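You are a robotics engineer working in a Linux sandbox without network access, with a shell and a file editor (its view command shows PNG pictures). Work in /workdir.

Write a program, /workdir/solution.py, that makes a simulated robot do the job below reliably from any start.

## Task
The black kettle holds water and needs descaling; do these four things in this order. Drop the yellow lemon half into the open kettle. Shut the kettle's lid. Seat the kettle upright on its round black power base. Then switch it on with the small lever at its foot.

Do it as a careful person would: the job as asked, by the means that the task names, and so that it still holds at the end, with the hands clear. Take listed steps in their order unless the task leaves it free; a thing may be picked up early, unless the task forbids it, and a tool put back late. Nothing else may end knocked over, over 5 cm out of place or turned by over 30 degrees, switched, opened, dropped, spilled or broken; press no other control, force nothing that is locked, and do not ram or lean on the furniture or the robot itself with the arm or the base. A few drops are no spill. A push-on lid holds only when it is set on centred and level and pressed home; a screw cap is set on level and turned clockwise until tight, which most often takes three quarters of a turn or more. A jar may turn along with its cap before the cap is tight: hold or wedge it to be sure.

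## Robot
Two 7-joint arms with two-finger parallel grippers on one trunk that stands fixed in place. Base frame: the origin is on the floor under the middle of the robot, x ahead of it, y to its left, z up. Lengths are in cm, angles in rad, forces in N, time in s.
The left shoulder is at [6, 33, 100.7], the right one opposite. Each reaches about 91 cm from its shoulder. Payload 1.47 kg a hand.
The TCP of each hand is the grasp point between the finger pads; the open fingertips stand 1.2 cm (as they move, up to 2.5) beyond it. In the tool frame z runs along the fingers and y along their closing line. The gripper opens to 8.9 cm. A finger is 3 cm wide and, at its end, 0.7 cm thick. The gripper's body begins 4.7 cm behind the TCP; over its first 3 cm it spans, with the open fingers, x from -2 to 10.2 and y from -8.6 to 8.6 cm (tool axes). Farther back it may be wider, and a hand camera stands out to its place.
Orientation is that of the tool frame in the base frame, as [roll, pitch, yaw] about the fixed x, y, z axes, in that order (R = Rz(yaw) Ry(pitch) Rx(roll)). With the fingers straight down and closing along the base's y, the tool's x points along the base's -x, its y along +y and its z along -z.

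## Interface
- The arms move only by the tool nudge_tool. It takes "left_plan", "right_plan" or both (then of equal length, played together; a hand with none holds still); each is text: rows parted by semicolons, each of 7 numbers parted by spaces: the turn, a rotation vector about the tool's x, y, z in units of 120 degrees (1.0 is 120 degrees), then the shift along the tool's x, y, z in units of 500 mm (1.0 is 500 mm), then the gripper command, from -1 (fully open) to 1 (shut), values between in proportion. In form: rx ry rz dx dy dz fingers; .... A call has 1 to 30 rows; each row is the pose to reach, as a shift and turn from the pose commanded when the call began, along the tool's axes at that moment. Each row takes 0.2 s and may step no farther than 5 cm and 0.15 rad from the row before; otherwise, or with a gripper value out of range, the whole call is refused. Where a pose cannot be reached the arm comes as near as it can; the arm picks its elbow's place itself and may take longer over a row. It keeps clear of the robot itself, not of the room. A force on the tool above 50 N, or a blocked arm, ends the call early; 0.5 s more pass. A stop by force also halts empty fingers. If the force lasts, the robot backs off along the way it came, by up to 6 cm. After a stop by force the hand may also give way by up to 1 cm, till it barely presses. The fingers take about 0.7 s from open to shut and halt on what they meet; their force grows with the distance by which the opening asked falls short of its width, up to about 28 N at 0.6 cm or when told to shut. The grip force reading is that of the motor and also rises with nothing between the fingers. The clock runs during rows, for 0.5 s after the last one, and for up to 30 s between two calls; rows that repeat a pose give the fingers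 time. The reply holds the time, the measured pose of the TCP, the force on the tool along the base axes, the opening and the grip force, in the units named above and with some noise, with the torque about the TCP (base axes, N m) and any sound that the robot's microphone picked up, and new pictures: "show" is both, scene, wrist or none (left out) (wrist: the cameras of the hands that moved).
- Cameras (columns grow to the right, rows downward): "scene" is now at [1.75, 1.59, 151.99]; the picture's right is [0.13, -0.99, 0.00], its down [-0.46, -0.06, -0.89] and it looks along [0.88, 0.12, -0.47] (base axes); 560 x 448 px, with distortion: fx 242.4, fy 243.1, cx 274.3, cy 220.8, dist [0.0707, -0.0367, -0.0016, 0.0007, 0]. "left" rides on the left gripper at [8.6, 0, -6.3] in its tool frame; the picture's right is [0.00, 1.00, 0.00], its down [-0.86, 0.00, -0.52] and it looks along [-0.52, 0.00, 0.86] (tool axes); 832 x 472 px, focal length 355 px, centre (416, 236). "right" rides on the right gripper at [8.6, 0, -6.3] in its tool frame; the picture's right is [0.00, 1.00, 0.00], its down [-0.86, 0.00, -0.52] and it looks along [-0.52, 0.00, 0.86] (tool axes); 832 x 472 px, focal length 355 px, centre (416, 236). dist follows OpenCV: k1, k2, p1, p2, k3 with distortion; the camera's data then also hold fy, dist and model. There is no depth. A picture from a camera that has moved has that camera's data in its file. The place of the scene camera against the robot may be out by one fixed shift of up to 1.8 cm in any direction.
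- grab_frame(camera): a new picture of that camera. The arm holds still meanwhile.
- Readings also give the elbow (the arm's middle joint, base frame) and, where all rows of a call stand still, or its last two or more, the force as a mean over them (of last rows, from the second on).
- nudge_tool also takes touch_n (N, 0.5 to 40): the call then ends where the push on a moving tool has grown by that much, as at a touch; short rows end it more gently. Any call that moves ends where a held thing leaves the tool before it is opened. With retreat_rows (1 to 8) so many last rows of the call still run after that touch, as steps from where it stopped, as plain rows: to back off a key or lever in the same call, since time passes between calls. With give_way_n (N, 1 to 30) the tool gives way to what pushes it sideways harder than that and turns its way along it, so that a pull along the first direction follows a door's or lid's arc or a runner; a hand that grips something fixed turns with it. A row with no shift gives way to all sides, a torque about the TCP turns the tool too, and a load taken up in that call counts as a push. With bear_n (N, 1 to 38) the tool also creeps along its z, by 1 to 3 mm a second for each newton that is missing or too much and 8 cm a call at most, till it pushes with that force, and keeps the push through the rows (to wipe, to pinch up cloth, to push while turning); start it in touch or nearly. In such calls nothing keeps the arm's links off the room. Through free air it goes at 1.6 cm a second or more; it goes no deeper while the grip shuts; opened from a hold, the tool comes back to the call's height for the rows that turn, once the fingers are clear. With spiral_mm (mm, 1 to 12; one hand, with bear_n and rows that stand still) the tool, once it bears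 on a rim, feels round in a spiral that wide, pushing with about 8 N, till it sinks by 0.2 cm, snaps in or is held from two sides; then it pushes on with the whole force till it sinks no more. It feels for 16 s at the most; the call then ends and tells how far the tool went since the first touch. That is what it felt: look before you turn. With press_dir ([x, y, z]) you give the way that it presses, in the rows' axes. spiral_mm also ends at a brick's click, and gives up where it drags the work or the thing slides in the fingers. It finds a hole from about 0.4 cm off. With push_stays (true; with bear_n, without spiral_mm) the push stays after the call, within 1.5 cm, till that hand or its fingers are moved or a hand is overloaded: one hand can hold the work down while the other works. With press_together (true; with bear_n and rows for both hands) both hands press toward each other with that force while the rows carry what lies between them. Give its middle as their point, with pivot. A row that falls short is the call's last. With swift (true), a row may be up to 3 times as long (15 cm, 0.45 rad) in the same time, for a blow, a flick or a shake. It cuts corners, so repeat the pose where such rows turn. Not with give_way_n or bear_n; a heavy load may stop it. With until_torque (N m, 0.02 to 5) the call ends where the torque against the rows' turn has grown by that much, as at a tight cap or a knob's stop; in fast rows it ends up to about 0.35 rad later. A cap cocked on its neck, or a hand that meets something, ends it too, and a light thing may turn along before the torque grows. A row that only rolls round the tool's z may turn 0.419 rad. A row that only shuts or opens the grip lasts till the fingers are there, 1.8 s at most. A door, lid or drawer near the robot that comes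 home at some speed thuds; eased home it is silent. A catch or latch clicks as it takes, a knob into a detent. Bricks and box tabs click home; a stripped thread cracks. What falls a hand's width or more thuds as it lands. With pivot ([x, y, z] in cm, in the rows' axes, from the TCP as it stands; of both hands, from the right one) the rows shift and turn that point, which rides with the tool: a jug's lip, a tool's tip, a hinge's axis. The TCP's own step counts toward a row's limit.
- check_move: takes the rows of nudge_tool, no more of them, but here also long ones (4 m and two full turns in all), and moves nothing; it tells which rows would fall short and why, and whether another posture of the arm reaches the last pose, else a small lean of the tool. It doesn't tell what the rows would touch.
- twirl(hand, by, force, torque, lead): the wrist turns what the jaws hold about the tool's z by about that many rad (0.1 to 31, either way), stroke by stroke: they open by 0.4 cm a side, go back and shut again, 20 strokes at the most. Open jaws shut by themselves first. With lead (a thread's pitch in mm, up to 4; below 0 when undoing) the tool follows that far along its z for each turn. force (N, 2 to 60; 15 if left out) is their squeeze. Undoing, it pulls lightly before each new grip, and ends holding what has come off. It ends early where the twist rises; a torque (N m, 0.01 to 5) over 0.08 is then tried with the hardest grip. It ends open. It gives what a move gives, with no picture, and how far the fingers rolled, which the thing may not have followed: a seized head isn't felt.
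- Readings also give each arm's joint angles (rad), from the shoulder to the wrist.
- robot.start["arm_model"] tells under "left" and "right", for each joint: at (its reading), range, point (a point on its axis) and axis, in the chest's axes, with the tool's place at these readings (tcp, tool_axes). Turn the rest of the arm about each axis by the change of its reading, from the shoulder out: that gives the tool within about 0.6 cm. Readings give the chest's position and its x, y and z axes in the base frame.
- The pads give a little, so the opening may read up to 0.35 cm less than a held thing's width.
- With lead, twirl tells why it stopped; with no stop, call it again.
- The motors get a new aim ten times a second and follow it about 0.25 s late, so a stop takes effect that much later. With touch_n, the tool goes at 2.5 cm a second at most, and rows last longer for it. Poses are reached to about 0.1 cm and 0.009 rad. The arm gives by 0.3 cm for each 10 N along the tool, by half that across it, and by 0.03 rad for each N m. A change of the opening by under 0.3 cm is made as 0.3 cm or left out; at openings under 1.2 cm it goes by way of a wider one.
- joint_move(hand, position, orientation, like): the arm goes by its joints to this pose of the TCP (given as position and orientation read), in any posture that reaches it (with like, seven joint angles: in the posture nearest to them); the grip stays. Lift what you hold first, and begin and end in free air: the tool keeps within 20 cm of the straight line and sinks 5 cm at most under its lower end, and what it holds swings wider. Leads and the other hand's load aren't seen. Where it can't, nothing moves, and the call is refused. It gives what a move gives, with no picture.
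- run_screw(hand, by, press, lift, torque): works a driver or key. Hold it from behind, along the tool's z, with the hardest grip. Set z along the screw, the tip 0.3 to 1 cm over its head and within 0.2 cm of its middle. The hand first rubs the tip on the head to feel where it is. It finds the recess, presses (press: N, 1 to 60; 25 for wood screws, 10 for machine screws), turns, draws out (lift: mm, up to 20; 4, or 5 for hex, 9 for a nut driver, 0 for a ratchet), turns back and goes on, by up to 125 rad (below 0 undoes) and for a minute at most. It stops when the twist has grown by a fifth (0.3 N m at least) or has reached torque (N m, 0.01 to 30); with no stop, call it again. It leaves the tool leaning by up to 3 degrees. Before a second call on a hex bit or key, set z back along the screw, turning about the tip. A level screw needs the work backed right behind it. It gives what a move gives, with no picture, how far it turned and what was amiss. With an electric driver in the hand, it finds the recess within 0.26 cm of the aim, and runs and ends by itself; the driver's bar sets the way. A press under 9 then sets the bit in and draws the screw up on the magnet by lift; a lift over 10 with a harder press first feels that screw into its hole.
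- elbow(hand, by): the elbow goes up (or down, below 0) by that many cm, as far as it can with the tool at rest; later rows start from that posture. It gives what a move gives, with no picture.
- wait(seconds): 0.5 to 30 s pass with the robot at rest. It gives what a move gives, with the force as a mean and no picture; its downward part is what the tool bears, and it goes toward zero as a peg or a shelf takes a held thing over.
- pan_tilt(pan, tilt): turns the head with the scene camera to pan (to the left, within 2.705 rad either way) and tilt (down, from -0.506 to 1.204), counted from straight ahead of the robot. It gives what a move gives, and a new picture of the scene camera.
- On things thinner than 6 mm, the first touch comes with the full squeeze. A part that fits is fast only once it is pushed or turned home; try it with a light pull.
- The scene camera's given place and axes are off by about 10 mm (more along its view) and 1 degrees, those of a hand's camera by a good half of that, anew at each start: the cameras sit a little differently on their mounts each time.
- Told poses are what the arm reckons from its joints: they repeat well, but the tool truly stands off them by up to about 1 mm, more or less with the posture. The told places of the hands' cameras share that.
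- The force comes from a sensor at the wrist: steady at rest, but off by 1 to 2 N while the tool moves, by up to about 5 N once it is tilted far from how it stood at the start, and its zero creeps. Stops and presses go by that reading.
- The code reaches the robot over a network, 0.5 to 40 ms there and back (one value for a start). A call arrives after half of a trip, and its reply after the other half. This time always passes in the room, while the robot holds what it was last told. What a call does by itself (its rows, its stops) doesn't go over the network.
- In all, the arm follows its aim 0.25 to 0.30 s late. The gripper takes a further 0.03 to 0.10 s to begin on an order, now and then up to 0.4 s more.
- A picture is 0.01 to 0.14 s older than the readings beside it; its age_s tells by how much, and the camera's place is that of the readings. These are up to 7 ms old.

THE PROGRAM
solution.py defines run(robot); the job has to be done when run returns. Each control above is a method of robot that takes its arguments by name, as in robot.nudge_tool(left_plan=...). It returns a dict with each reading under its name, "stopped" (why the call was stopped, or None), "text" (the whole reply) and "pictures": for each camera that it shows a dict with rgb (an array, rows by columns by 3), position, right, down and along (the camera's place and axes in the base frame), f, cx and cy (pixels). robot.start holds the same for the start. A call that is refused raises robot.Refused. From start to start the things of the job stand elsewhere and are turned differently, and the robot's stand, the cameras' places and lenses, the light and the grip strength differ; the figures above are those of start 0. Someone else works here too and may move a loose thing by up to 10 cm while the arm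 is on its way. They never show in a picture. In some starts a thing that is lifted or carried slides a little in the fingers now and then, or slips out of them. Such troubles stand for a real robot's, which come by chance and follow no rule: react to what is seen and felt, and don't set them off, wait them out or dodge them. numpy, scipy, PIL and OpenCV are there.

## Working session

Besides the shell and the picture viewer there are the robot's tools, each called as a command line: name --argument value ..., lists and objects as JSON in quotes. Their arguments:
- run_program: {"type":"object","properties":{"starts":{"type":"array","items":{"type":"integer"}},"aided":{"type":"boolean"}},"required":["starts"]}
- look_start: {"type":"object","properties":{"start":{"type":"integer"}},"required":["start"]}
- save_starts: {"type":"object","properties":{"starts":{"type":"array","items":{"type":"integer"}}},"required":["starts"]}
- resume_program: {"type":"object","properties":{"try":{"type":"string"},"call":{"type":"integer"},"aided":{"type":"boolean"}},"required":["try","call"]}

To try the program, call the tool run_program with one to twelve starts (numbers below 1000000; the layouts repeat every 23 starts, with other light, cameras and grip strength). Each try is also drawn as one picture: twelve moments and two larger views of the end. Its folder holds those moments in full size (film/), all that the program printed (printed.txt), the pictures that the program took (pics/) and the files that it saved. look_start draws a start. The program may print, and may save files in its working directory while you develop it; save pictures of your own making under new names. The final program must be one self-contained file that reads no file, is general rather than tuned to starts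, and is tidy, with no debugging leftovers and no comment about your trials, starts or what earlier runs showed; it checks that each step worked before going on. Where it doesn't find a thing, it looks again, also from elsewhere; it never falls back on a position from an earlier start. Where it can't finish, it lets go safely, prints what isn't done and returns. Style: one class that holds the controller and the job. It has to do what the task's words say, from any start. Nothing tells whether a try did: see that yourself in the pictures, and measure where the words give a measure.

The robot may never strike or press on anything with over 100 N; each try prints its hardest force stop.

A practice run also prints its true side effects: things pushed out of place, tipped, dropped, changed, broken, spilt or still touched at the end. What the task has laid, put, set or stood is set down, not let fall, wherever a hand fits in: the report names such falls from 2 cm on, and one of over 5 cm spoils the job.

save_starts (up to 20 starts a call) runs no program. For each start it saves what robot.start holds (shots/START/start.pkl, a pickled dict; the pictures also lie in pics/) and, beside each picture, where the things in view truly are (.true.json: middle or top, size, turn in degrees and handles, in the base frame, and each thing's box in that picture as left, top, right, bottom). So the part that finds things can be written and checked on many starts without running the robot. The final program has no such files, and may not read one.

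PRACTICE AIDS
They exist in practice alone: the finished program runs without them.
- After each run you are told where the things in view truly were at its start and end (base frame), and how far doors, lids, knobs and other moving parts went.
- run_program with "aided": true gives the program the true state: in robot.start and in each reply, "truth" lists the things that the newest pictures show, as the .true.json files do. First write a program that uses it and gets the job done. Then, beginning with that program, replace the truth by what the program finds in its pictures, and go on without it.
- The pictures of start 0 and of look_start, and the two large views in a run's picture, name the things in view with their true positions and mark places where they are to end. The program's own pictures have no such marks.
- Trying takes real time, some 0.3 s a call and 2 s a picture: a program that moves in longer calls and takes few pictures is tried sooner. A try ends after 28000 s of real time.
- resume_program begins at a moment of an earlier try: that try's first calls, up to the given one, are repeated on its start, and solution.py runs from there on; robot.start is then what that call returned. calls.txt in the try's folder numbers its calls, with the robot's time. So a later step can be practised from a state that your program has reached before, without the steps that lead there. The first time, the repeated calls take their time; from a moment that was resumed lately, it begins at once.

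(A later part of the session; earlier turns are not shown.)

```bash
cd /workdir && ls -la . src dev runs | head -100 && cat src/a_head.py src/b_arm.py
```

```text
.:
total 40
drwxr-xr-x  8 agent agent 4096 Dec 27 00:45 .
drwxr-xr-x 22 root  root  4096 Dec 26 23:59 ..
drwxr-xr-x  2 agent agent 4096 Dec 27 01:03 dev
drwxr-xr-x  2 agent agent 4096 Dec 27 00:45 pics
drwxr-xr-x 24 agent agent 4096 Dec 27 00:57 runs
drwxr-xr-x 14 agent agent 4096 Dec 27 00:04 shots
-rw-r--r--  1 agent agent 7508 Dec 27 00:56 solution.py
drwxr-xr-x  2 agent agent 4096 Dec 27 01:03 src
drwxr-xr-x  3 agent agent 4096 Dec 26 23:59 start0

dev:
total 116
drwxr-xr-x 2 agent agent 4096 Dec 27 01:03 .
drwxr-xr-x 8 agent agent 4096 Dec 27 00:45 ..
-rw-r--r-- 1 agent agent 1927 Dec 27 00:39 armfit.py
-rw-r--r-- 1 agent agent 6437 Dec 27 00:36 base.py
-rw-r--r-- 1 agent agent 4294 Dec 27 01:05 dims.pkl
-rw-r--r-- 1 agent agent  833 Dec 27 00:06 e1.py
-rw-r--r-- 1 agent agent 1071 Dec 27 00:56 e10.py
-rw-r--r-- 1 agent agent 1798 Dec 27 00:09 e2.py
-rw-r--r-- 1 agent agent 1230 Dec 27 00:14 e3.py
-rw-r--r-- 1 agent agent  967 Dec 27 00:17 e4.py
-rw-r--r-- 1 agent agent 2880 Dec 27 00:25 e5.py
-rw-r--r-- 1 agent agent 1330 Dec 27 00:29 e6.py
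-rw-r--r-- 1 agent agent 1149 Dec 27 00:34 e7.py
-rw-r--r-- 1 agent agent 1430 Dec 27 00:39 e8.py
-rw-r--r-- 1 agent agent  663 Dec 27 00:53 e9.py
-rw-r--r-- 1 agent agent 6255 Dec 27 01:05 fitdims.py
-rw-r--r-- 1 agent agent  607 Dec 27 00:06 kin0.py
-rw-r--r-- 1 agent agent 1372 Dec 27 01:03 lib.py
-rw-r--r-- 1 agent agent  568 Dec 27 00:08 mont.py
-rw-r--r-- 1 agent agent  478 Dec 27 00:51 park.py
-rw-r--r-- 1 agent agent 1206 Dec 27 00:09 rect.py
-rw-r--r-- 1 agent agent 1888 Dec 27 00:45 shape.py
-rw-r--r-- 1 agent agent  584 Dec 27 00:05 summ.py
-rw-r--r-- 1 agent agent  902 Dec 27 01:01 t1.py
-rw-r--r-- 1 agent agent  736 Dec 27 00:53 t_arm.py
-rw-r--r-- 1 agent agent 1555 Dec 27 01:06 t_see.py

runs:
total 96
drwxr-xr-x 24 agent agent 4096 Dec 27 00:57 .
drwxr-xr-x  8 agent agent 4096 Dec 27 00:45 ..
drwxr-xr-x  4 agent agent 4096 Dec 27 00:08 002_start2
drwxr-xr-x  4 agent agent 4096 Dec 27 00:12 003_start2
drwxr-xr-x  4 agent agent 4096 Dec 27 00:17 004_start2
drwxr-xr-x  4 agent agent 4096 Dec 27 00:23 005_start2
drwxr-xr-x  4 agent agent 4096 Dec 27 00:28 006_start2
drwxr-xr-x  4 agent agent 4096 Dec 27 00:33 007_start2
drwxr-xr-x  4 agent agent 4096 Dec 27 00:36 008_start3
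drwxr-xr-x  4 agent agent 4096 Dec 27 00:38 009_start3
drwxr-xr-x  4 agent agent 4096 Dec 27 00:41 010_start3
drwxr-xr-x  4 agent agent 4096 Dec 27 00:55 011_start0
drwxr-xr-x  4 agent agent 4096 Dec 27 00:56 011_start1
drwxr-xr-x  4 agent agent 4096 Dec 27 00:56 011_start10
drwxr-xr-x  4 agent agent 4096 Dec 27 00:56 011_start11
drwxr-xr-x  4 agent agent 4096 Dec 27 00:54 011_start2
drwxr-xr-x  4 agent agent 4096 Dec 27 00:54 011_start3
drwxr-xr-x  4 agent agent 4096 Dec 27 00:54 011_start4
drwxr-xr-x  4 agent agent 4096 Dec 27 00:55 011_start5
drwxr-xr-x  4 agent agent 4096 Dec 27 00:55 011_start6
drwxr-xr-x  4 agent agent 4096 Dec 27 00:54 011_start7
drwxr-xr-x  4 agent agent 4096 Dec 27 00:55 011_start8
drwxr-xr-x  4 agent agent 4096 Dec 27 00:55 011_start9
drwxr-xr-x  4 agent agent 4096 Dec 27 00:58 012_start3

src:
total 44
drwxr-xr-x 2 agent agent 4096 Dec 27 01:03 .
drwxr-xr-x 8 agent agent 4096 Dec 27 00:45 ..
-rw-r--r-- 1 agent agent 2472 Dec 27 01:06 a_head.py
-rw-r--r-- 1 agent agent 6533 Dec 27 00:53 b_arm.py
-rw-r--r-- 1 agent agent 2495 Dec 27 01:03 c_things.py
-rw-r--r-- 1 agent agent 5421 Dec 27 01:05 d_see.py
-rw-r--r-- 1 agent agent 9204 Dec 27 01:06 e_job_see.py
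"""Descale a kettle: lemon in, lid shut, kettle on its base, lever down.

Lengths are in cm and angles in rad. The pose of a thing is (x, y, z, yaw, tilt about x, tilt
about y). A kettle's own x axis runs from the middle of its foot toward its handle. The counter's
own frame lies at its front right corner, x toward the wall and y toward the sink.
"""
import math
import time
from functools import partial
from itertools import product

import cv2
import numpy as np
from scipy import ndimage
from scipy.linalg import block_diag
from scipy.spatial.transform import Rotation

HANDS = ("left", "right")
UP = np.array([0.0, 0.0, 1.0])


def unit(v):
    v = np.asarray(v, float)
    return v / (np.linalg.norm(v, axis=-1, keepdims=True) + 1e-12)


def wrap(angle):
    return (angle + np.pi) % (2 * np.pi) - np.pi


def bearing(v):
    return np.arctan2(v[..., 1], v[..., 0])


def _turn(angle, i, j):
    angle = np.asarray(angle, float)
    m = np.zeros(angle.shape + (3, 3))
    m[..., i, i] = m[..., j, j] = np.cos(angle)
    m[..., j, i] = np.sin(angle)
    m[..., i, j] = -m[..., j, i]
    m[..., 3 - i - j, 3 - i - j] = 1.0
    return m


def rot_y(angle):
    return _turn(angle, 2, 0)


def rot_z(angle):
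    return _turn(angle, 0, 1)


def rot(vector):
    return Rotation.from_rotvec(vector).as_matrix()


def rotvec(matrix):
    return Rotation.from_matrix(matrix).as_rotvec()


def axes_of(pose):
    return rot([pose[4], pose[5], 0.0]) @ rot_z(pose[3])


def placed(pose, points):
    """Points of a thing's own frame, in the base frame."""
    return np.asarray(points, float) @ axes_of(pose).T + pose[:3]


def aim(azimuth, pitch, roll=0.0):
    """Tool axes with the fingers along the azimuth, pitched down; camera on top at roll 0."""
    level = np.array([[0.0, 0.0, 1.0], [0.0, -1.0, 0.0], [1.0, 0.0, 0.0]])
    return rot_z(azimuth) @ rot_y(pitch) @ level @ rot_z(roll)


def lathe(profile, centre=(0.0, 0.0), count=48):
    """Points of a body of revolution, from (radius, height) pairs."""
    a = np.linspace(0, 2 * np.pi, count, endpoint=False)
    return np.vstack([np.c_[centre[0] + r * np.cos(a), centre[1] + r * np.sin(a), np.full(count, z)]
                      for r, z in profile])


def ball(centre, radii):
    profile = [(math.cos(a), math.sin(a)) for a in np.linspace(-1.4, 1.4, 9)]
    return lathe(profile, count=16) * radii + centre


def box(xs, ys, zs):
    return np.array([(x, y, z) for x in xs for y in ys for z in zs], float)


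# The arms: two mirrored chains of joints that turn about z, y, z, y, z, y, z.
SHOULDER = {"left": np.array([6.0, 33.0, 100.7]), "right": np.array([6.0, -33.0, 100.7])}
SIGNS = {"left": np.array([-1.0, 1, -1, 1, -1, 1, -1]), "right": np.ones(7)}
UPPER_ARM = np.array([5.25, 0.0, 29.3])
FOREARM = np.array([-7.75, 0.0, 34.25])
WRIST_TO_TCP = np.array([-7.6, 0.0, 24.68])
FLANGE = np.diag([-1.0, -1.0, 1.0])
LOWEST = np.array([-3.054, -2.024, -3.054, -0.052, -3.054, -1.658, -3.054])
HIGHEST = np.array([3.054, 2.059, 3.054, 3.159, 3.054, 3.106, 3.054])
ELBOW_STRAIGHT = 0.4
WRIST_REACH = 64.6
REST = np.array([0.1, -0.8, -0.5, 2.22, 0.85, 1.15, -1.3])
OPEN = 8.9

# Balls that fill the right arm: the joint that carries each, its place from that joint, its radius.
ARM_BALLS = np.array([
    (1, 0, 9, 8, 6), (1, 0, 8, 13, 6), (1, 0, 0, 14, 6), (2, -5, 0, -8, 5.8), (2, 0, 0, 0, 5.8),
    (3, 0, -8.5, 0, 5.8), (3, -4, -8.5, 6, 5.5), (3, -7.75, -8, 12, 5.8), (3, -7.75, 0, 12.5, 5.6),
    (4, 0, 0, -15, 5), (4, 0, -4, -9, 5), (4, 0, -6.5, -4, 4.5), (4, 0, -6, 0, 4.8),
    (5, 0, 0.5, 0, 5.2), (5, -6.5, 0, -0.5, 5), (5, -7.6, 0, 5.5, 4.5)])


def chain(hand, joints):
    """Origin and axes of each of the seven joints; the last pair is the tool's pose."""
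    joints = np.asarray(joints) * SIGNS[hand]
    axes = [rot_z(joints[..., 0])]
    for k in range(1, 7):
        axes.append(axes[-1] @ (rot_y if k % 2 else rot_z)(joints[..., k]))
    axes[6] = axes[6] @ FLANGE
    elbow = SHOULDER[hand] + axes[2] @ UPPER_ARM
    wrist = elbow + axes[3] @ FOREARM
    shoulder = np.broadcast_to(SHOULDER[hand], elbow.shape)
    origins = [shoulder, shoulder, elbow, elbow, wrist, wrist, wrist + axes[5] @ WRIST_TO_TCP]
    return np.stack(origins, -2), np.stack(axes, -3)


def postures(hand, point, axes):
    """Joint angles that reach a tool pose, for a sweep of the last joint."""
    last = np.linspace(-2.95, 2.95, 61)
    sixth = axes @ FLANGE @ rot_z(-last)
    wrist = point - sixth @ WRIST_TO_TCP - SHOULDER[hand]
    upper, fore = np.linalg.norm(UPPER_ARM), np.linalg.norm(FOREARM)
    bend = ((wrist ** 2).sum(1) - upper ** 2 - fore ** 2) / (2 * upper * fore)
    elbow = np.arccos(np.clip(bend, -1, 1)) + ELBOW_STRAIGHT
    fourth, line = rot_y(elbow), unit(wrist)
    own_line = unit(UPPER_ARM + fourth @ FOREARM)
    own_hinge = np.broadcast_to([0.0, 1.0, 0.0], line.shape)
    own = np.stack([own_line, own_hinge, np.cross(own_line, own_hinge)], 1)
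    # The arm swivels about the shoulder-wrist line until the fifth and sixth axes are square.
    along = (sixth[:, :, 1] * line).sum(1)
    across = sixth[:, :, 1] - along[:, None] * line
    fifth = (own @ fourth[:, :, 2:])[..., 0]
    swivel = -fifth[:, 0] * along / (fifth[:, 2] * np.linalg.norm(across, axis=1) + 1e-9)
    possible = (np.abs(bend) < 1) & (np.abs(swivel) < 1)
    found = []
    for angle in np.arccos(np.clip(swivel, -1, 1)) * [[1], [-1]]:
        normal = (np.cos(angle)[:, None] * unit(across)
                  + np.sin(angle)[:, None] * np.cross(line, unit(across)))
        third = np.stack([line, np.cross(normal, line), normal], 2) @ own
        rest = (third @ fourth).transpose(0, 2, 1) @ sixth
        for s in (1, -1):
            found.append(np.c_[
                np.arctan2(s * third[:, 1, 2], s * third[:, 0, 2]),
                s * np.arccos(np.clip(third[:, 2, 2], -1, 1)),
                np.arctan2(s * third[:, 2, 1], -s * third[:, 2, 0]), elbow,
                np.arctan2(-rest[:, 0, 1], rest[:, 1, 1]),
                np.arctan2(-rest[:, 2, 0], rest[:, 2, 2]), last][possible])
    found = np.vstack(found) * SIGNS[hand]
    return found[((found > LOWEST) & (found < HIGHEST)).all(1)]


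def track(hand, joints, point, axes):
    """The least joint motion that takes the tool to a near pose, and by how much it misses."""
    for _ in range(3):
        origins, frames = chain(hand, joints)
        hinges = np.stack([frames[:, k, :, 1 if k % 2 else 2] for k in range(7)], 1)
        hinges = hinges * SIGNS[hand][:, None]
        slope = np.concatenate([np.cross(hinges, origins[:, 6:] - origins) / 30, hinges], 2)
        miss = np.c_[(point - origins[:, 6]) / 30, np.cross(frames[:, 6], axes, axis=1).sum(2) / 2]
        square = slope.transpose(0, 2, 1) @ slope + 1e-4 * np.eye(6)
        joints = joints + (slope @ np.linalg.solve(square, miss[..., None]))[..., 0]
    return joints, 30 * np.linalg.norm(miss, axis=1)


def fingertip(gap):
    """How far the fingertips stand beyond the TCP."""
    return 2.5 - 1.3 * (gap / OPEN) ** 2.5


def hand_balls(points, axes, gap):
    """Balls (x, y, z, radius) that fill the hand; the first ten are its fingers."""
    gap = np.asarray(gap, float)
    tip, half = fingertip(gap), gap / 2
    rows = [(x, side * (half + out), tip - back, radius) for side in (1, -1)
            for x, out, back, radius in ((0.8, 0.35, 0.7, 0.75), (-0.8, 0.35, 0.7, 0.75),
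                                         (0, 0.5, 2.6, 1.5), (0, 1.3, 5.2, 1.7), (0, 2.6, 8, 1.7))]
    rows += [(0, side * y, z, radius) for side in (1, -1)
             for y, z, radius in ((2.6, -7.8, 3.0), (2.2, -11.5, 3.7))]
    rows += [(0, 0, -15.5, 4.5), (9.1, 0, -8, 2.4), (5.5, 0, -10.5, 1.6)]
    local = np.stack([np.stack(np.broadcast_arrays(*row, gap)[:4], -1) for row in rows], -2)
    centres = points[..., None, :] + local[..., :3] @ np.swapaxes(axes, -1, -2)
    return np.concatenate([centres, np.broadcast_to(local[..., 3:], centres[..., :1].shape)], -1)


def arm_balls(hand, joints, gap):
    """Balls that fill an arm and then its hand."""
    origins, axes = chain(hand, joints)
    joint = ARM_BALLS[:, 0].astype(int)
    local = ARM_BALLS[:, 1:4] * [1, SIGNS[hand][0], 1]
    centres = origins[..., joint, :] + (axes[..., joint, :, :] @ local[..., None])[..., 0]
    arm = np.concatenate([centres, np.broadcast_to(ARM_BALLS[:, 4:], centres[..., :1].shape)], -1)
    return np.concatenate([arm, hand_balls(origins[..., 6, :], axes[..., 6, :, :], gap)], -2)


def clear_of(balls, posts):
    """Each ball's distance to the nearest upright cylinder (x, y, radius, bottom, top)."""
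    x, y, z, radius = np.moveaxis(balls, -1, 0).astype(np.float32)
    least = np.full(x.shape, 99.0, np.float32)
    for px, py, width, bottom, top in np.asarray(posts, np.float32):
        side = np.sqrt((x - px) ** 2 + (y - py) ** 2) - width
        over = np.maximum(z - top, bottom - z)
        least = np.minimum(least, np.sqrt(np.maximum(side, 0) ** 2 + np.maximum(over, 0) ** 2))
    return least - radius
```

```bash
cd /workdir && cat src/c_things.py src/d_see.py
```

```text
# The things, each as convex parts in its own frame.
COUNTER_TOP = 91.0
COUNTER_DEPTH = 62.0
SINK_BEGINS = 76.0
HINGE = np.array([6.25, 0.0, 19.9])
LID_OPEN = math.radians(82)
HANDLE_LINE = [(6.5, 17.9), (9.9, 17.9), (11.5, 17.25), (12.17, 15.65), (12.6, 6.9), (11.95, 5.3),
               (10.35, 4.35), (7.5, 3.6)]
LEVER_ANGLE = math.radians(-60)
LEVER = rot_z(LEVER_ANGLE) @ [11.3, 0.0, 2.6]
SEAT_HEIGHT = 1.65


def kettle_parts(lid_angle):
    joints = [ball((x, 0, z), 1.06) for x, z in HANDLE_LINE]
    lid = lathe([(5.6, -0.6), (5.8, 0.05), (4.05, 0.65)], centre=(-6.15, 0))
    lid[:, 0] = np.maximum(lid[:, 0], -10.0)
    knob = ball((-7.4, 0, 2.2), (1.2, 1.2, 0.6))
    return [lathe([(7.6, 0), (7.85, 0.6), (7.75, 2), (6.95, 10), (5.85, 19.3)]),
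            np.vstack([box([-7.9], [-0.5, 0.5], [19.5]), box([-5.5], [-2.5, 2.5], [19.3]),
                       [-6.5, 0, 16.7]]),
            box([9.7, 12.55], [-1.23, 1.23], [2.1, 2.35]) @ rot_z(LEVER_ANGLE).T,
            *(np.vstack(pair) for pair in zip(joints, joints[1:])),
            *(part @ rot_y(lid_angle).T + HINGE for part in (lid, knob))]


KETTLE_PARTS = {"open": kettle_parts(LID_OPEN), "shut": kettle_parts(0.0)}
PARTS = {"base": [lathe([(8.85, 0), (8.95, 1.2), (8.87, 2.3)])],
         "lemon": [lathe([(2.65, 0), (2.7, 1.2), (2.27, 2.4), (1.5, 3.4), (0.3, 4.35)], count=24)],
         "counter": [box([0, COUNTER_DEPTH], [0, 100], [0])]}
COLOUR = {"kettle": "black", "base": "black", "counter": "black", "lemon": "yellow",
          "sponge": "green", "bottle": "red"}
# Radius at the foot, radius at the top and height of each thing's bulk.
BULK = {"kettle": (7.8, 5.9, 19.3), "base": (8.9, 8.9, 2.3), "lemon": (2.8, 2.0, 3.4),
        "sponge": (4.2, 4.2, 3.2), "bottle": (2.8, 2.6, 18.0)}

# What to keep clear of, as upright cylinders (x, y, radius, bottom, top) in the owner's frame.
FITTINGS = {"sponge": (11.8, 63, 6, 0, 3.5), "glass": (37, 60, 4, 0, 15.5),
            "bottle": (50, 60, 5, 0, 26), "plug": (61, 20, 5, 5, 22), "tap": (47, 100, 14, 0, 38)}
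KETTLE_POSTS = [(0, 0, 7.8, 0, 5), (0, 0, 7.3, 0, 11), (0, 0, 6.7, 0, 15), (0, 0, 6.1, 0, 19.6),
                (-6.3, 0, 1.7, 17, 19.6), (7.8, 0, 1.2, 2.5, 19), (10, 0, 1.2, 3, 19),
                (12.4, 0, 1.2, 4.5, 18)]
LID_POSTS = {"shut": [(0, 0, 5.8, 19, 20.6), (-1.2, 0, 1.3, 19, 22.8)],
             "open": [(5.2, y, 1.0, 19.6, 29.8) for y in np.linspace(-5, 5, 8)]
             + [(7.0, 0, 1.1, 26.2, 28.8)]}
MAST = (-3, 0, 13, 0, 160)


# The cameras sit a little off their told poses; these offsets are estimated along with the things.
CAMERAS = ("scene", "left", "right")
MOUNT_TRUST = np.diag(np.r_[[0.9, 0.9, 1.2] + [0.01] * 3, ([0.35, 0.35, 0.6] + [0.007] * 3) * 2] ** -2)
# How far a pose may stray from its guess in a fit.
STANDING = (4, 4, 0.03, 0.3, 0.001, 0.001)
ADRIFT = (4, 4, 2, 0.3, 0.1, 0.1)


def prepared(picture):
    """A picture with one channel for each colour; a thing is higher in its own than around it."""
    red, green, blue = cv2.split(cv2.GaussianBlur(picture["rgb"].astype(np.float32), (0, 0), 0.9))
    total = red + green + blue + 45
    view = dict(picture, axes=np.c_[picture["right"], picture["down"], picture["along"]])
    view["black"] = -np.log(total)
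    view["yellow"] = 3 * np.maximum(np.minimum(red, green) - blue - np.abs(red - green) / 2, 0) / total
    view["green"] = 5 * np.maximum(green - np.maximum(red, blue), 0) / total
    view["red"] = 2 * np.maximum(red - 1.3 * np.maximum(green, blue), 0) / total
    return view


def project(view, mount, points):
    """Pixels of base-frame points, for a camera that is off its told pose by mount."""
    seen = ((points - view["position"]) @ view["axes"] - mount[:3]) @ rot(mount[3:])
    depth = np.maximum(seen[..., 2], 1.0)
    x, y = seen[..., 0] / depth, seen[..., 1] / depth
    if "dist" in view:
        k1, k2, p1, p2, k3 = view["dist"][:5]
        r = np.minimum(x * x + y * y, 2.2)
        radial = 1 + r * (k1 + r * (k2 + r * k3))
        x, y = (x * radial + 2 * p1 * x * y + p2 * (r + 2 * x * x),
                y * radial + 2 * p2 * x * y + p1 * (r + 2 * y * y))
    return np.stack([view["cx"] + view["f"] * x, view["cy"] + view.get("fy", view["f"]) * y], -1)


def sample(image, pixels, outside=0.0):
    return ndimage.map_coordinates(image, [pixels[..., 1], pixels[..., 0]], order=1, cval=outside)


def paint(mask, pixels, value=1.0):
    hull = cv2.convexHull(np.round(np.clip(pixels, -5000, 5000)).astype(np.int32))
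    cv2.fillConvexPoly(mask, hull, value)


def pixels_per_cm(view, point):
    return view["f"] / max((point - view["position"]) @ view["axes"][:, 2], 5.0)


def outline(view, mount, pose, parts, hidden):
    """Visible points on the outline of convex parts, in their own frame, with outward normals."""
    covered = hidden.copy()
    spacing = np.clip(0.6 * pixels_per_cm(view, pose[:3]), 3.0, 5.0)
    points, pixels, normals = [], [], []
    for part in parts:
        flat = np.clip(project(view, mount, placed(pose, part)), -5000, 5000)
        paint(covered, flat)
        ring = cv2.convexHull(flat.astype(np.float32), returnPoints=False)[:, 0]
        ring = np.r_[ring, ring[0]]
        sides = np.diff(flat[ring], axis=0)
        ends = np.cumsum(np.linalg.norm(sides, axis=1) + 1e-9)
        places = np.arange(0, ends[-1], spacing)
        side = np.searchsorted(ends, places)
        share = ((ends[side] - places) / (np.linalg.norm(sides[side], axis=1) + 1e-9))[:, None]
        points.append(part[ring[side]] * share + part[ring[side + 1]] * (1 - share))
        pixels.append(flat[ring[side]] * share + flat[ring[side + 1]] * (1 - share))
        normals.append(unit(sides[side, ::-1] * [1, -1]))
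    points, pixels, normals = np.vstack(points), np.vstack(pixels), np.vstack(normals)
    visible = (sample(covered, pixels + 2.5 * normals, 1.0) + sample(hidden, pixels, 1.0)) == 0
    return points[visible], normals[visible]


def edge(image, pixels, normals):
    """How steeply the image falls along the normals, where it does not change across them."""
    across = normals[..., ::-1] * [1, -1]
    fall = sample(image, pixels - normals) - sample(image, pixels + normals)
    skew = sample(image, pixels - across) - sample(image, pixels + across)
    fall = fall * fall ** 2 / (fall ** 2 + 4 * skew ** 2 + 1e-9)
    return np.maximum(fall, -0.5 * fall)


def sureness(fall):
    return fall ** 2 / (fall ** 2 + 0.07 ** 2)


def nearest_edges(image, pixels, normals, reach):
    """Offset along each normal to its best edge within reach (pixels), and how sure that is."""
    steps = np.linspace(-reach, reach, int(4 * reach) + 1)
    fall = edge(image, pixels[:, None] + steps[:, None] * normals[:, None], normals[:, None])
    middle = fall[:, 1:-1]
    peaks = (middle >= fall[:, :-2]) & (middle >= fall[:, 2:])
    score = peaks * np.sqrt(middle) * np.exp(-(steps[1:-1] / reach) ** 2)
    best = score.argmax(1) + 1
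    before, peak, after = (fall[np.arange(len(best)), best + k] for k in (-1, 0, 1))
    nudge = np.clip((after - before) / (4 * peak - 2 * before - 2 * after + 1e-9), -0.5, 0.5)
    return steps[best] + nudge * (steps[1] - steps[0]), sureness(peak) * (score.max(1) > 0)


def best_shift(image, pixels, normals, reach):
    """The shift in the picture, within reach (pixels), that lays most of an outline on edges."""
    thin = slice(None, None, 1 + len(pixels) // 90)
    steps = np.linspace(-reach, reach, 2 * min(int(reach / 1.4) + 1, 16) + 1)
    shifts = np.stack(np.meshgrid(steps, steps), -1).reshape(-1, 1, 2)
    score = sureness(edge(image, pixels[thin] + shifts, normals[thin])).mean(1)
    score *= 1 - 0.15 * (shifts[:, 0] ** 2).sum(1) / reach ** 2
    return shifts[score.argmax(), 0], score.max()


def slopes(function, values, step=1e-3):
    here = function(values)
    return np.stack([(function(values + d) - here) / step for d in step * np.eye(len(values))], -1)
```

```bash
cd /workdir && cat src/e_job_see.py dev/base.py dev/lib.py dev/t_see.py dev/mont.py
```

```text
    # ---------------------------------------------------------------- seeing

    def snap(self, camera):
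        """A new picture, with a mask of where the robot itself is in it."""
        view = prepared(self.call("grab_frame", camera=camera)["pictures"][camera])
        view["mount"] = 6 * CAMERAS.index(camera) + np.arange(6)
        view["robot"] = np.zeros(view["black"].shape, np.float32)
        circle = lathe([(1.0, 0.0)], count=12)[:, :2]
        for hand in HANDS:
            for *centre, radius in arm_balls(hand, self.joints(hand), self.gap[hand]):
                ray = np.array(centre) - view["position"]
                if ray @ view["axes"][:, 2] > radius + 1:
                    side = unit(np.cross(ray, view["axes"][:, 1]))
                    rim = centre + (1.1 * radius + 0.4) * circle @ [side, unit(np.cross(ray, side))]
                    paint(view["robot"], self.pixels(view, rim))
        return view

    def pixels(self, view, points):
        return project(view, self.mounts[view["mount"]], points)

    def parts(self, name):
        return KETTLE_PARTS[self.lid] if name == "kettle" else PARTS[name]

    def hidden(self, view, name):
        """Where the robot or another black thing hides a thing or blends with it."""
        mask = view["robot"].copy()
        for other in ("kettle", "base"):
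            if other != name and other in self.poses and (other, name) != ("base", "lemon"):
                for part in self.parts(other):
                    paint(mask, self.pixels(view, placed(self.poses[other], part)))
        return mask

    def sweep(self, name, views):
        """The places on the counter where a thing's bulk stands out most from what is round it."""
        foot, head, height = BULK[name]
        places = np.stack(np.meshgrid(np.arange(25, 130, 1.25), np.arange(-55, 75, 1.25),
                                      [COUNTER_TOP]), -1)
        near = np.linspace(-1.3, 1.3, 7)
        up = np.linspace(0.1, 0.9, 1 + int(height / 4))
        angles = np.r_[near, near + np.pi, 0 * up + np.pi / 2, 0 * up - np.pi / 2]
        shares = np.r_[0 * near, 0 * near + 1, up, up]
        score = 0
        for view in views:
            toward = view["position"] - places
            around = np.arctan2(toward[..., 1], toward[..., 0]) + angles
            outward = np.stack([np.cos(around), np.sin(around), 0 * around], -1)
            rim = (places + outward * (foot + (head - foot) * shares)[:, None]
                   + (height * shares)[:, None] * UP)
            inner, outer = (self.pixels(view, rim + outward * way) for way in (-1.3, 1.5))
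            image, hidden = view[COLOUR[name]], self.hidden(view, name)
            clear = sample(hidden, inner, 1.0) + sample(hidden, outer, 1.0) == 0
            contrast = np.tanh((sample(image, inner) - sample(image, outer)) / 0.3)
            score = score + (clear * contrast).sum(-1) / (clear.sum(-1) + 0.3 * len(angles))
        peaks = (score == ndimage.maximum_filter(score, 7)) & (score > 0.45)
        return [np.r_[place, 0, 0, 0] for place in places[peaks, 0][np.argsort(-score[peaks])[:3]]]

    def headings(self, pose, views):
        """The two turns of a kettle at this place that suit the pictures best."""
        yaws = np.linspace(-np.pi, np.pi, 24, endpoint=False)
        score = np.zeros(len(yaws))
        for view in views:
            hidden = self.hidden(view, "kettle")
            for k, yaw in enumerate(yaws):
                turned = np.r_[pose[:3], yaw, 0, 0]
                points, normals = outline(view, self.mounts[view["mount"]], turned,
                                          self.parts("kettle"), hidden)
                if len(points) > 10:
                    reach = 2.2 * pixels_per_cm(view, pose[:3])
                    pixels = self.pixels(view, placed(turned, points))
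                    score[k] += best_shift(view["black"], pixels, normals, reach)[1]
        score *= (score >= np.roll(score, 1)) & (score >= np.roll(score, -1))
        return [np.r_[pose[:3], yaw, 0, 0] for yaw in yaws[np.argsort(-score)[:2]]]

    def fit(self, parts, colour, views, masks, pose, play):
        """Draws a thing's outline onto the edges of all views, and the cameras' mounts with it."""
        start = np.r_[self.mounts, pose]
        guess = start.copy()
        prior = block_diag(self.mount_trust, np.diag(np.asarray(play, float) ** -2))
        for search, reach in ((3.0, 4), (1.2, 4), (0, 5), (0, 4), (0, 3), (0, 2)):
            trust, pull, votes = prior.copy(), prior @ (start - guess), []
            for view, hidden in zip(views, masks):
                own = np.r_[view["mount"], -6:0]
                points, normals = outline(view, guess[own[:6]], guess[-6:], parts, hidden)
                if len(points) < 8:
                    continue

                def shown(values):
                    return project(view, values[:6], placed(values[6:], points))

                image, pixels = view[colour], shown(guess[own])
                scale = min(pixels_per_cm(view, placed(guess[-6:], points.mean(0))), 10.0)
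                shift = best_shift(image, pixels, normals, search * scale)[0] if search else np.zeros(2)
                offsets, sure = nearest_edges(image, pixels + shift, normals, reach)
                noise = max(0.7, 0.1 * scale)
                sure = sure / (1 + (offsets / (2 * noise)) ** 4)
                votes.append(sure)
                weights = 0.2 * sure * sure.mean() ** 2 / noise ** 2
                slope = (slopes(shown, guess[own]) * normals[..., None]).sum(1)
                trust[np.ix_(own, own)] += slope.T @ (slope * weights[:, None])
                pull[own] += slope.T @ (weights * (offsets + normals @ shift))
            guess += np.linalg.solve(trust, pull)
        supports = sorted((sure.sum() / (len(sure) + 4) for sure in votes), reverse=True) + [0, 0]
        return {"pose": guess[-6:], "mounts": guess[:-6], "trust": np.linalg.inv(np.linalg.inv(trust)[:-6, :-6]),
                "support": 0.7 * supports[0] + 0.3 * supports[1]}

    def adopt(self, fit):
        self.mounts = fit["mounts"]
        self.mount_trust = 0.97 * fit["trust"] + 0.03 * MOUNT_TRUST

    def calibrate(self, hand, view):
        """Fits a hand's camera to its own open fingertips."""
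        point, axes = self.tool(hand)
        tips, mask = [], np.zeros_like(view["robot"])
        for side in (1, -1):
            tips.append(box([-1.46, 1.46], [side * 4.43, side * 5.17], [-0.4, 1.16]) @ axes.T)
            root = box([-1.8, 1.8], [side * 4.2, side * 6], [-3, -0.2]) @ axes.T
            paint(mask, self.pixels(view, point + root))
        fit = self.fit(tips, "black", [view], [mask], np.r_[point, 0, 0, 0], [0.02] * 3 + [0.001] * 3)
        if fit["support"] > 0.35:
            self.adopt(fit)
        self.support = fit["support"]

    def guesses(self, name, views):
        """Poses to begin a fit from, when a thing is not where it was last seen."""
        if name == "counter":
            own = np.array([FITTINGS[mark][:2] + (0,) for mark in ("sponge", "bottle")])
            poses = []
            for sponge, bottle in product(self.sweep("sponge", views), self.sweep("bottle", views)):
                if abs(np.linalg.norm(bottle - sponge) - np.linalg.norm(own[1] - own[0])) < 5:
                    yaw = bearing(bottle - sponge) - bearing(own[1] - own[0])
                    corner = (sponge + bottle)[:3] / 2 - rot_z(yaw) @ own.mean(0)
                    poses.append(np.r_[corner, yaw, 0, 0])
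            return poses
        places = self.sweep(name, views)
        if name == "kettle":
            return [pose for place in places[:2] for pose in self.headings(place, views)]
        return places

    def find(self, name, views):
        """Updates a thing's pose from the views; tells whether they show it."""
        fit = partial(self.fit, self.parts(name), COLOUR[name], views,
                      [self.hidden(view, name) for view in views])
        fits = []
        if name in self.poses:
            fits.append(fit(self.poses[name], ADRIFT if name == "kettle" and self.lifted else STANDING))
        if not fits or fits[0]["support"] < 0.7:
            fits += [fit(pose, STANDING) for pose in self.guesses(name, views)]
        best = max(fits, key=lambda each: each["support"], default={"support": 0})
        self.support = best["support"]
        if best["support"] < 0.45:
            return False
        self.poses[name] = best["pose"]
        self.adopt(best)
        self.all=[round(float(f['support']),2) for f in fits]
        return True

    def lid_standing(self, views):
        """How well the views show the outline of an open lid above the kettle, from 0 to 1."""
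        pose, votes = self.poses["kettle"], [np.zeros(5)]
        for view in views:
            points, normals = outline(view, self.mounts[view["mount"]], pose, KETTLE_PARTS["open"],
                                      view["robot"])
            high = points[:, 2] > 23.5
            pixels = self.pixels(view, placed(pose, points[high]))
            votes.append(nearest_edges(view["black"], pixels, normals[high], 2)[1])
        return np.concatenate(votes).mean()

import math, pickle
import numpy as np, cv2
from scipy.spatial.transform import Rotation as Rot, Slerp
np.set_printoptions(precision=2,suppress=True,linewidth=170)
def unit(v):
    v=np.asarray(v,float); return v/np.linalg.norm(v,axis=-1,keepdims=True)
def rz(a):
    a=np.asarray(a,float);c,s=np.cos(a),np.sin(a);R=np.zeros(a.shape+(3,3));R[...,0,0]=c;R[...,1,1]=c;R[...,0,1]=-s;R[...,1,0]=s;R[...,2,2]=1;return R
def ry(a):
    a=np.asarray(a,float);c,s=np.cos(a),np.sin(a);R=np.zeros(a.shape+(3,3));R[...,0,0]=c;R[...,2,2]=c;R[...,0,2]=s;R[...,2,0]=-s;R[...,1,1]=1;return R
def tool(az,pitch,roll=0.):
    """fingers along azimuth az, pitch below level; camera on top at roll 0"""
    return rz(az)@ry(pitch)@np.array([[0,0,1.],[0,-1,0],[1,0,0]])@rz(roll)
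UP=np.array([5.25,0,29.3]);FORE=np.array([-7.75,0,34.25]);HAND=np.array([-7.6,0,24.68]);R0=np.diag([-1.,-1,1])
LO=np.array([-3.054,-2.024,-3.054,-.052,-3.054,-1.658,-3.054]);HI=np.array([3.054,2.059,3.054,3.159,3.054,3.106,3.054])
SH={'left':np.array([6,33,100.7]),'right':np.array([6,-33,100.7])}
SG={'left':np.array([-1,1,-1,1,-1,1,-1.]),'right':np.ones(7)}
def fk(h,q):
    q=np.asarray(q)*SG[h]
    R3=rz(q[...,0])@ry(q[...,1])@rz(q[...,2]);E=SH[h]+R3@UP
    R4=R3@ry(q[...,3]);W=E+R4@FORE
    R6=R4@rz(q[...,4])@ry(q[...,5]);return W+R6@HAND,R6@rz(q[...,6])@R0,E,W
def ik(h,p,R,n=49):
    q7=np.linspace(-2.95,2.95,n)
    R6=R@R0@rz(-q7);W=p-R6@HAND-SH[h];d=np.linalg.norm(W,axis=1)
    a,b=np.linalg.norm(UP),np.linalg.norm(FORE)
    c=(d*d-a*a-b*b)/(2*a*b);ok=np.abs(c)<1
    if not ok.any(): return np.zeros((0,7))
    q7,R6,W,d,c=q7[ok],R6[ok],W[ok],d[ok],c[ok]
    q4=np.arccos(c)+.39982
    R4=ry(q4);w=unit(UP+R4@FORE);u=W/d[:,None]
    n0=np.cross(w,[0,1,0]);a5=R4[:,:,2];al=(a5*w).sum(1);be=(a5*n0).sum(1)
    a6=R6[:,:,1];k=(a6*u).sum(1);e1=a6-k[:,None]*u;s=np.linalg.norm(e1,axis=1)+1e-9;e1/=s[:,None];e2=np.cross(u,e1)
    cs=-al*k/(be*s);ok=np.abs(cs)<=1;out=[]
    for sg in(1,-1):
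        nn=(cs[:,None]*e1+sg*np.sqrt(np.maximum(0,1-cs*cs))[:,None]*e2)
        R3=np.stack([u,np.cross(nn,u),nn],2)@np.stack([w,np.tile([0,1.,0],(len(w),1)),n0],1)
        M=(R3@R4).transpose(0,2,1)@R6
        q5=np.arctan2(-M[:,0,1],M[:,1,1]);q6=np.arctan2(-M[:,2,0],M[:,2,2])
        for f in(1,-1):
            q2=f*np.arccos(np.clip(R3[:,2,2],-1,1));q1=np.arctan2(f*R3[:,1,2],f*R3[:,0,2]);q3=np.arctan2(f*R3[:,2,1],-f*R3[:,2,0])
            out.append(np.stack([q1,q2,q3,q4,q5,q6,q7],1)[ok])
    q=np.concatenate(out)*SG[h]
    return q[((q>LO)&(q<HI)).all(1)]
class Bot:
    def __init__(s,robot):
        s.r=robot;s.st=dict(robot.start);s.grip={h:-1. if s.st[h+'_finger_gap']>2.5 else 1. for h in SH};s.log=[];s.truth={};s.up(robot.start)
    def up(s,r):
        s.st.update(r)
        s.snd=s.snd+[l[:70] for l in r['text'].split('\n') if not l.startswith(('left','right','clock','chest','head','taken','truth'))]
        for t in r.get('truth',[]) or []:
            s.truth.setdefault(t['name'],{}).update(t)
        for c,p in (r.get('pictures') or {}).items():
            s.log.append((c,p,{k:v for k,v in s.st.items() if k not in('pictures','text','arm_model')}))
        return r
    def pose(s,h): return np.array(s.st[h+'_position']),Rot.from_euler('xyz',s.st[h+'_orientation']).as_matrix()
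    def q(s,h): return np.array(s.st[h+'_joint angles'])
    def rows(s,h,way,step=4.,turn=.12):
        p0,R0=s.pose(h);p,R=p0,R0;rows=[]
        for p1,R1 in way:
            p1=np.asarray(p1,float);rv=Rot.from_matrix(R.T@R1).as_rotvec()
            n=max(1,math.ceil(max(np.linalg.norm(p1-p)/step,np.linalg.norm(rv)/turn)))
            for i in range(1,n+1): rows.append((p+(p1-p)*i/n,R@Rot.from_rotvec(rv*i/n).as_matrix()))
            p,R=p1,R1
        return rows
    def text(s,h,rows):
        p0,R0=s.pose(h)
        return ';'.join(' '.join('%.5f'%v for v in(*(Rot.from_matrix(R0.T@R).as_rotvec()/(2*np.pi/3)),*(R0.T@(p-p0)/50),s.grip[h])) for p,R in rows)
    def move(s,h,p,R=None,step=4.,turn=.12,**kw):
        if R is None:R=s.pose(h)[1]
        rows=s.rows(h,[(p,R)],step,turn)
        for i in range(0,len(rows),30):
            r=s.up(s.r.nudge_tool(**{h+'_plan':s.text(h,rows[i:i+30])},**kw))
            if r['stopped']: print('stopped',r['stopped']);break
        return r
    def fingers(s,h,g,n=4):
        s.grip[h]=g;return s.up(s.r.nudge_tool(**{h+'_plan':s.text(h,[s.pose(h)]*n)}))
    def jmove(s,h,p,R,like=None):
        if like is None:
            Q=ik(h,np.array(p,float),R)
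            if not len(Q): print('no ik',h,p);return None
            E=fk(h,Q)[2];c=np.abs(Q-s.q(h)).sum(1)+np.maximum(0,115-E[:,2])*.2+10*np.maximum(0,.3-np.minimum(Q-LO,HI-Q).min(1));like=Q[c.argmin()]
        q0=s.q(h);like=np.array(like);n=math.ceil(np.abs(like-q0).max()/.7+1e-9)
        for i in range(1,n+1):
            q=q0+(like-q0)*i/n;p,R,_,_=fk(h,q)
            try: r=s.up(s.r.joint_move(hand=h,position=[float(v) for v in p],orientation=Rot.from_matrix(R).as_euler('xyz').tolist(),like=[float(v) for v in q]))
            except s.r.Refused as e: print('refused',i,n,q,p,e);r=None
            else:
                if np.abs(s.q(h)-q).max()>.15: print('off',q,s.q(h))
        return r
    def view(s,h,target,az,el,dist,roll=0.):
        """camera looks at target from dist, view direction az, el below level"""
        R=tool(az,el-.5435,roll);d=R@np.array([-.517,0,.856]);p=np.array(target)-d*dist-R@[8.6,0,-6.3]
        if s.jmove(h,p,R): return s.up(s.r.grab_frame(camera=h))
    def show(s,h,tag=''):
        p,R=s.pose(h);print(tag,'t',s.st['clock'],'p',p,'rpy',np.round(s.st[h+'_orientation'],3).tolist(),'F',s.st[h+'_ft_force'],'M',s.st[h+'_moment'],'gap',s.st[h+'_finger_gap'],s.st[h+'_finger_force'],'q',s.q(h))
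    def save(s): pickle.dump(s.log,open('log.pkl','wb'))
    def kettle(s):
        k=s.truth['kettle'];y=math.radians(k['yaw']);return np.array(k['centre'][:2]+[k['foot_top_z'][0]])-3.17*np.array([math.cos(y),math.sin(y),0]),y
    def tr(b,h,tag):
        snd=b.snd;b.snd=[]
        b.up(b.r.grab_frame(camera='scene'));k=b.truth['kettle'];p,R=b.pose(h);s=b.st
        print(tag,'p',p,'rpy',np.round(np.degrees(Rot.from_matrix(R@tool(0,0).T).as_euler('xyz')),1),'F',s[h+'_ft_force'],'M',s[h+'_moment'],'gap',s[h+'_finger_gap'],s[h+'_finger_force'],'|',k['centre'],k['yaw'],'tilt',k['tilt'],'foot',k['foot_top_z'][0],'lid',b.truth['kettle lid']['now'],snd)
    snd=[]
def gapcmd(g): return float(np.clip(1-2*g/8.9,-1,1))
for f in ('a_head','b_arm','c_things','d_see'): exec(open(f'/workdir/src/{f}.py').read())
import pickle,json,glob,sys
np.set_printoptions(precision=2,suppress=True,linewidth=170)
def sv(f,im): cv2.imwrite(f,im[...,::-1])
def robot_mask(view,mount,st):
    m=np.zeros(view['rgb'].shape[:2],np.float32)
    a=np.linspace(0,6.283,12)[:,None]
    for h in HANDS:
        for b in arm_balls(h,np.array(st[h+'_joint angles']),st[h+'_finger_gap']):
            d=b[:3]-view['position']
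            if d@view['axes'][:,2]<b[3]+1: continue
            u=unit(np.cross(d,view['axes'][:,1]));v=unit(np.cross(d,u))
            paint(m,project(view,mount,b[:3]+(b[3]*1.1+.4)*(np.cos(a)*u+np.sin(a)*v)))
    return m
def truth_poses(T):
    P={}
    k=T['kettle'];y=math.radians(k['yaw']);l=T['kettle lid'];y=math.atan2(l['axis'][0],-l['axis'][1])+np.pi if abs(wrap(math.atan2(l['axis'][0],-l['axis'][1])-y))>1 else math.atan2(l['axis'][0],-l['axis'][1])
    y0=math.radians(k['yaw']);y=y0+wrap(y-y0)*.5 if abs(wrap(y-y0))<.03 else y0
    P['kettle']=np.array([k['centre'][0]-3.17*math.cos(y),k['centre'][1]-3.17*math.sin(y),k['foot_top_z'][0],y,0,0])
    if 'kettle base' in T: b=T['kettle base'];P['base']=np.array([*(b.get('top') or b['centre'])[:2],91,0,0,0])
    if 'lemon half' in T: b=T['lemon half'];P['lemon']=np.array([*b['centre'][:2],b['foot_top_z'][0],0,0,0])
    return P
exec(open('/workdir/dev/lib.py').read())
exec('class See:\n'+open('/workdir/src/e_job_see.py').read())
class T(See):
    def __init__(s): s.mounts=np.zeros(18);s.mount_trust=MOUNT_TRUST.copy();s.poses={};s.lid='open';s.lifted=False
    def call(s,c,camera): return {'pictures':{camera:s.pic}}
    def joints(s,h): return np.array(s.st[h+'_joint angles'])
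    def tool(s,h): return np.array(s.st[h+'_position']),Rotation.from_euler('xyz',s.st[h+'_orientation']).as_matrix()
    def v(s,e): c,s.pic,s.st=e;s.gap={h:s.st[h+'_finger_gap'] for h in HANDS};return s.snap(c)
for s in map(int,sys.argv[1:]):
    L=pickle.load(open(f'/workdir/runs/011_start{s}/log.pkl','rb'));P=truth_poses(pickle.load(open(f'/workdir/runs/011_start{s}/truth.pkl','rb')))
    t=T();V=[t.v(e) for e in L[3:]]
    for i,h in((1,'left'),(2,'right')): t.st=L[3+i][2];t.calibrate(h,V[i]);print('%.2f'%t.support,end=' ')
    print()
    for vs,names in(((0,1,2),('kettle','base','lemon','counter')),((0,1,2),('kettle','base','lemon')),((0,3,2),('kettle','base','lemon')),((0,1,4),('kettle','base','lemon'))):
        t0=time.time();o=f'{s:2d} '
        for n in names:
            ok=t.find(n,[V[i] for i in vs]);o+=f'{n} {t.all if ok else t.support} '
            if ok and n in P: d=t.poses[n]-P[n];o+=f'({d[0]:5.2f} {d[1]:5.2f}'+(f' {np.degrees(wrap(d[3])):4.1f}' if n=='kettle' else '')+') '
            elif ok: o+=str(t.poses[n][[0,1,3]]*[1,1,57.3])
            else: o+='MISSED '
        print(o,'lid %.2f'%t.lid_standing([V[i] for i in vs]),'%.1fs'%(time.time()-t0),flush=True)
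import sys
from PIL import Image
import numpy as np
# usage: mont.py out cols scale gamma files...
out,cols,sc,g=sys.argv[1],int(sys.argv[2]),float(sys.argv[3]),float(sys.argv[4]);fs=sys.argv[5:]
ims=[Image.open(f).convert('RGB') for f in fs]
ims=[Image.fromarray((255*(np.array(i)/255.)**g).astype('uint8')).resize((int(i.width*sc),int(i.height*sc)),Image.LANCZOS) for i in ims]
w=max(i.width for i in ims);h=max(i.height for i in ims)
W=Image.new('RGB',(w*cols,h*((len(ims)+cols-1)//cols)))
for k,i in enumerate(ims): W.paste(i,((k%cols)*w,(k//cols)*h))
W.save(out)
```

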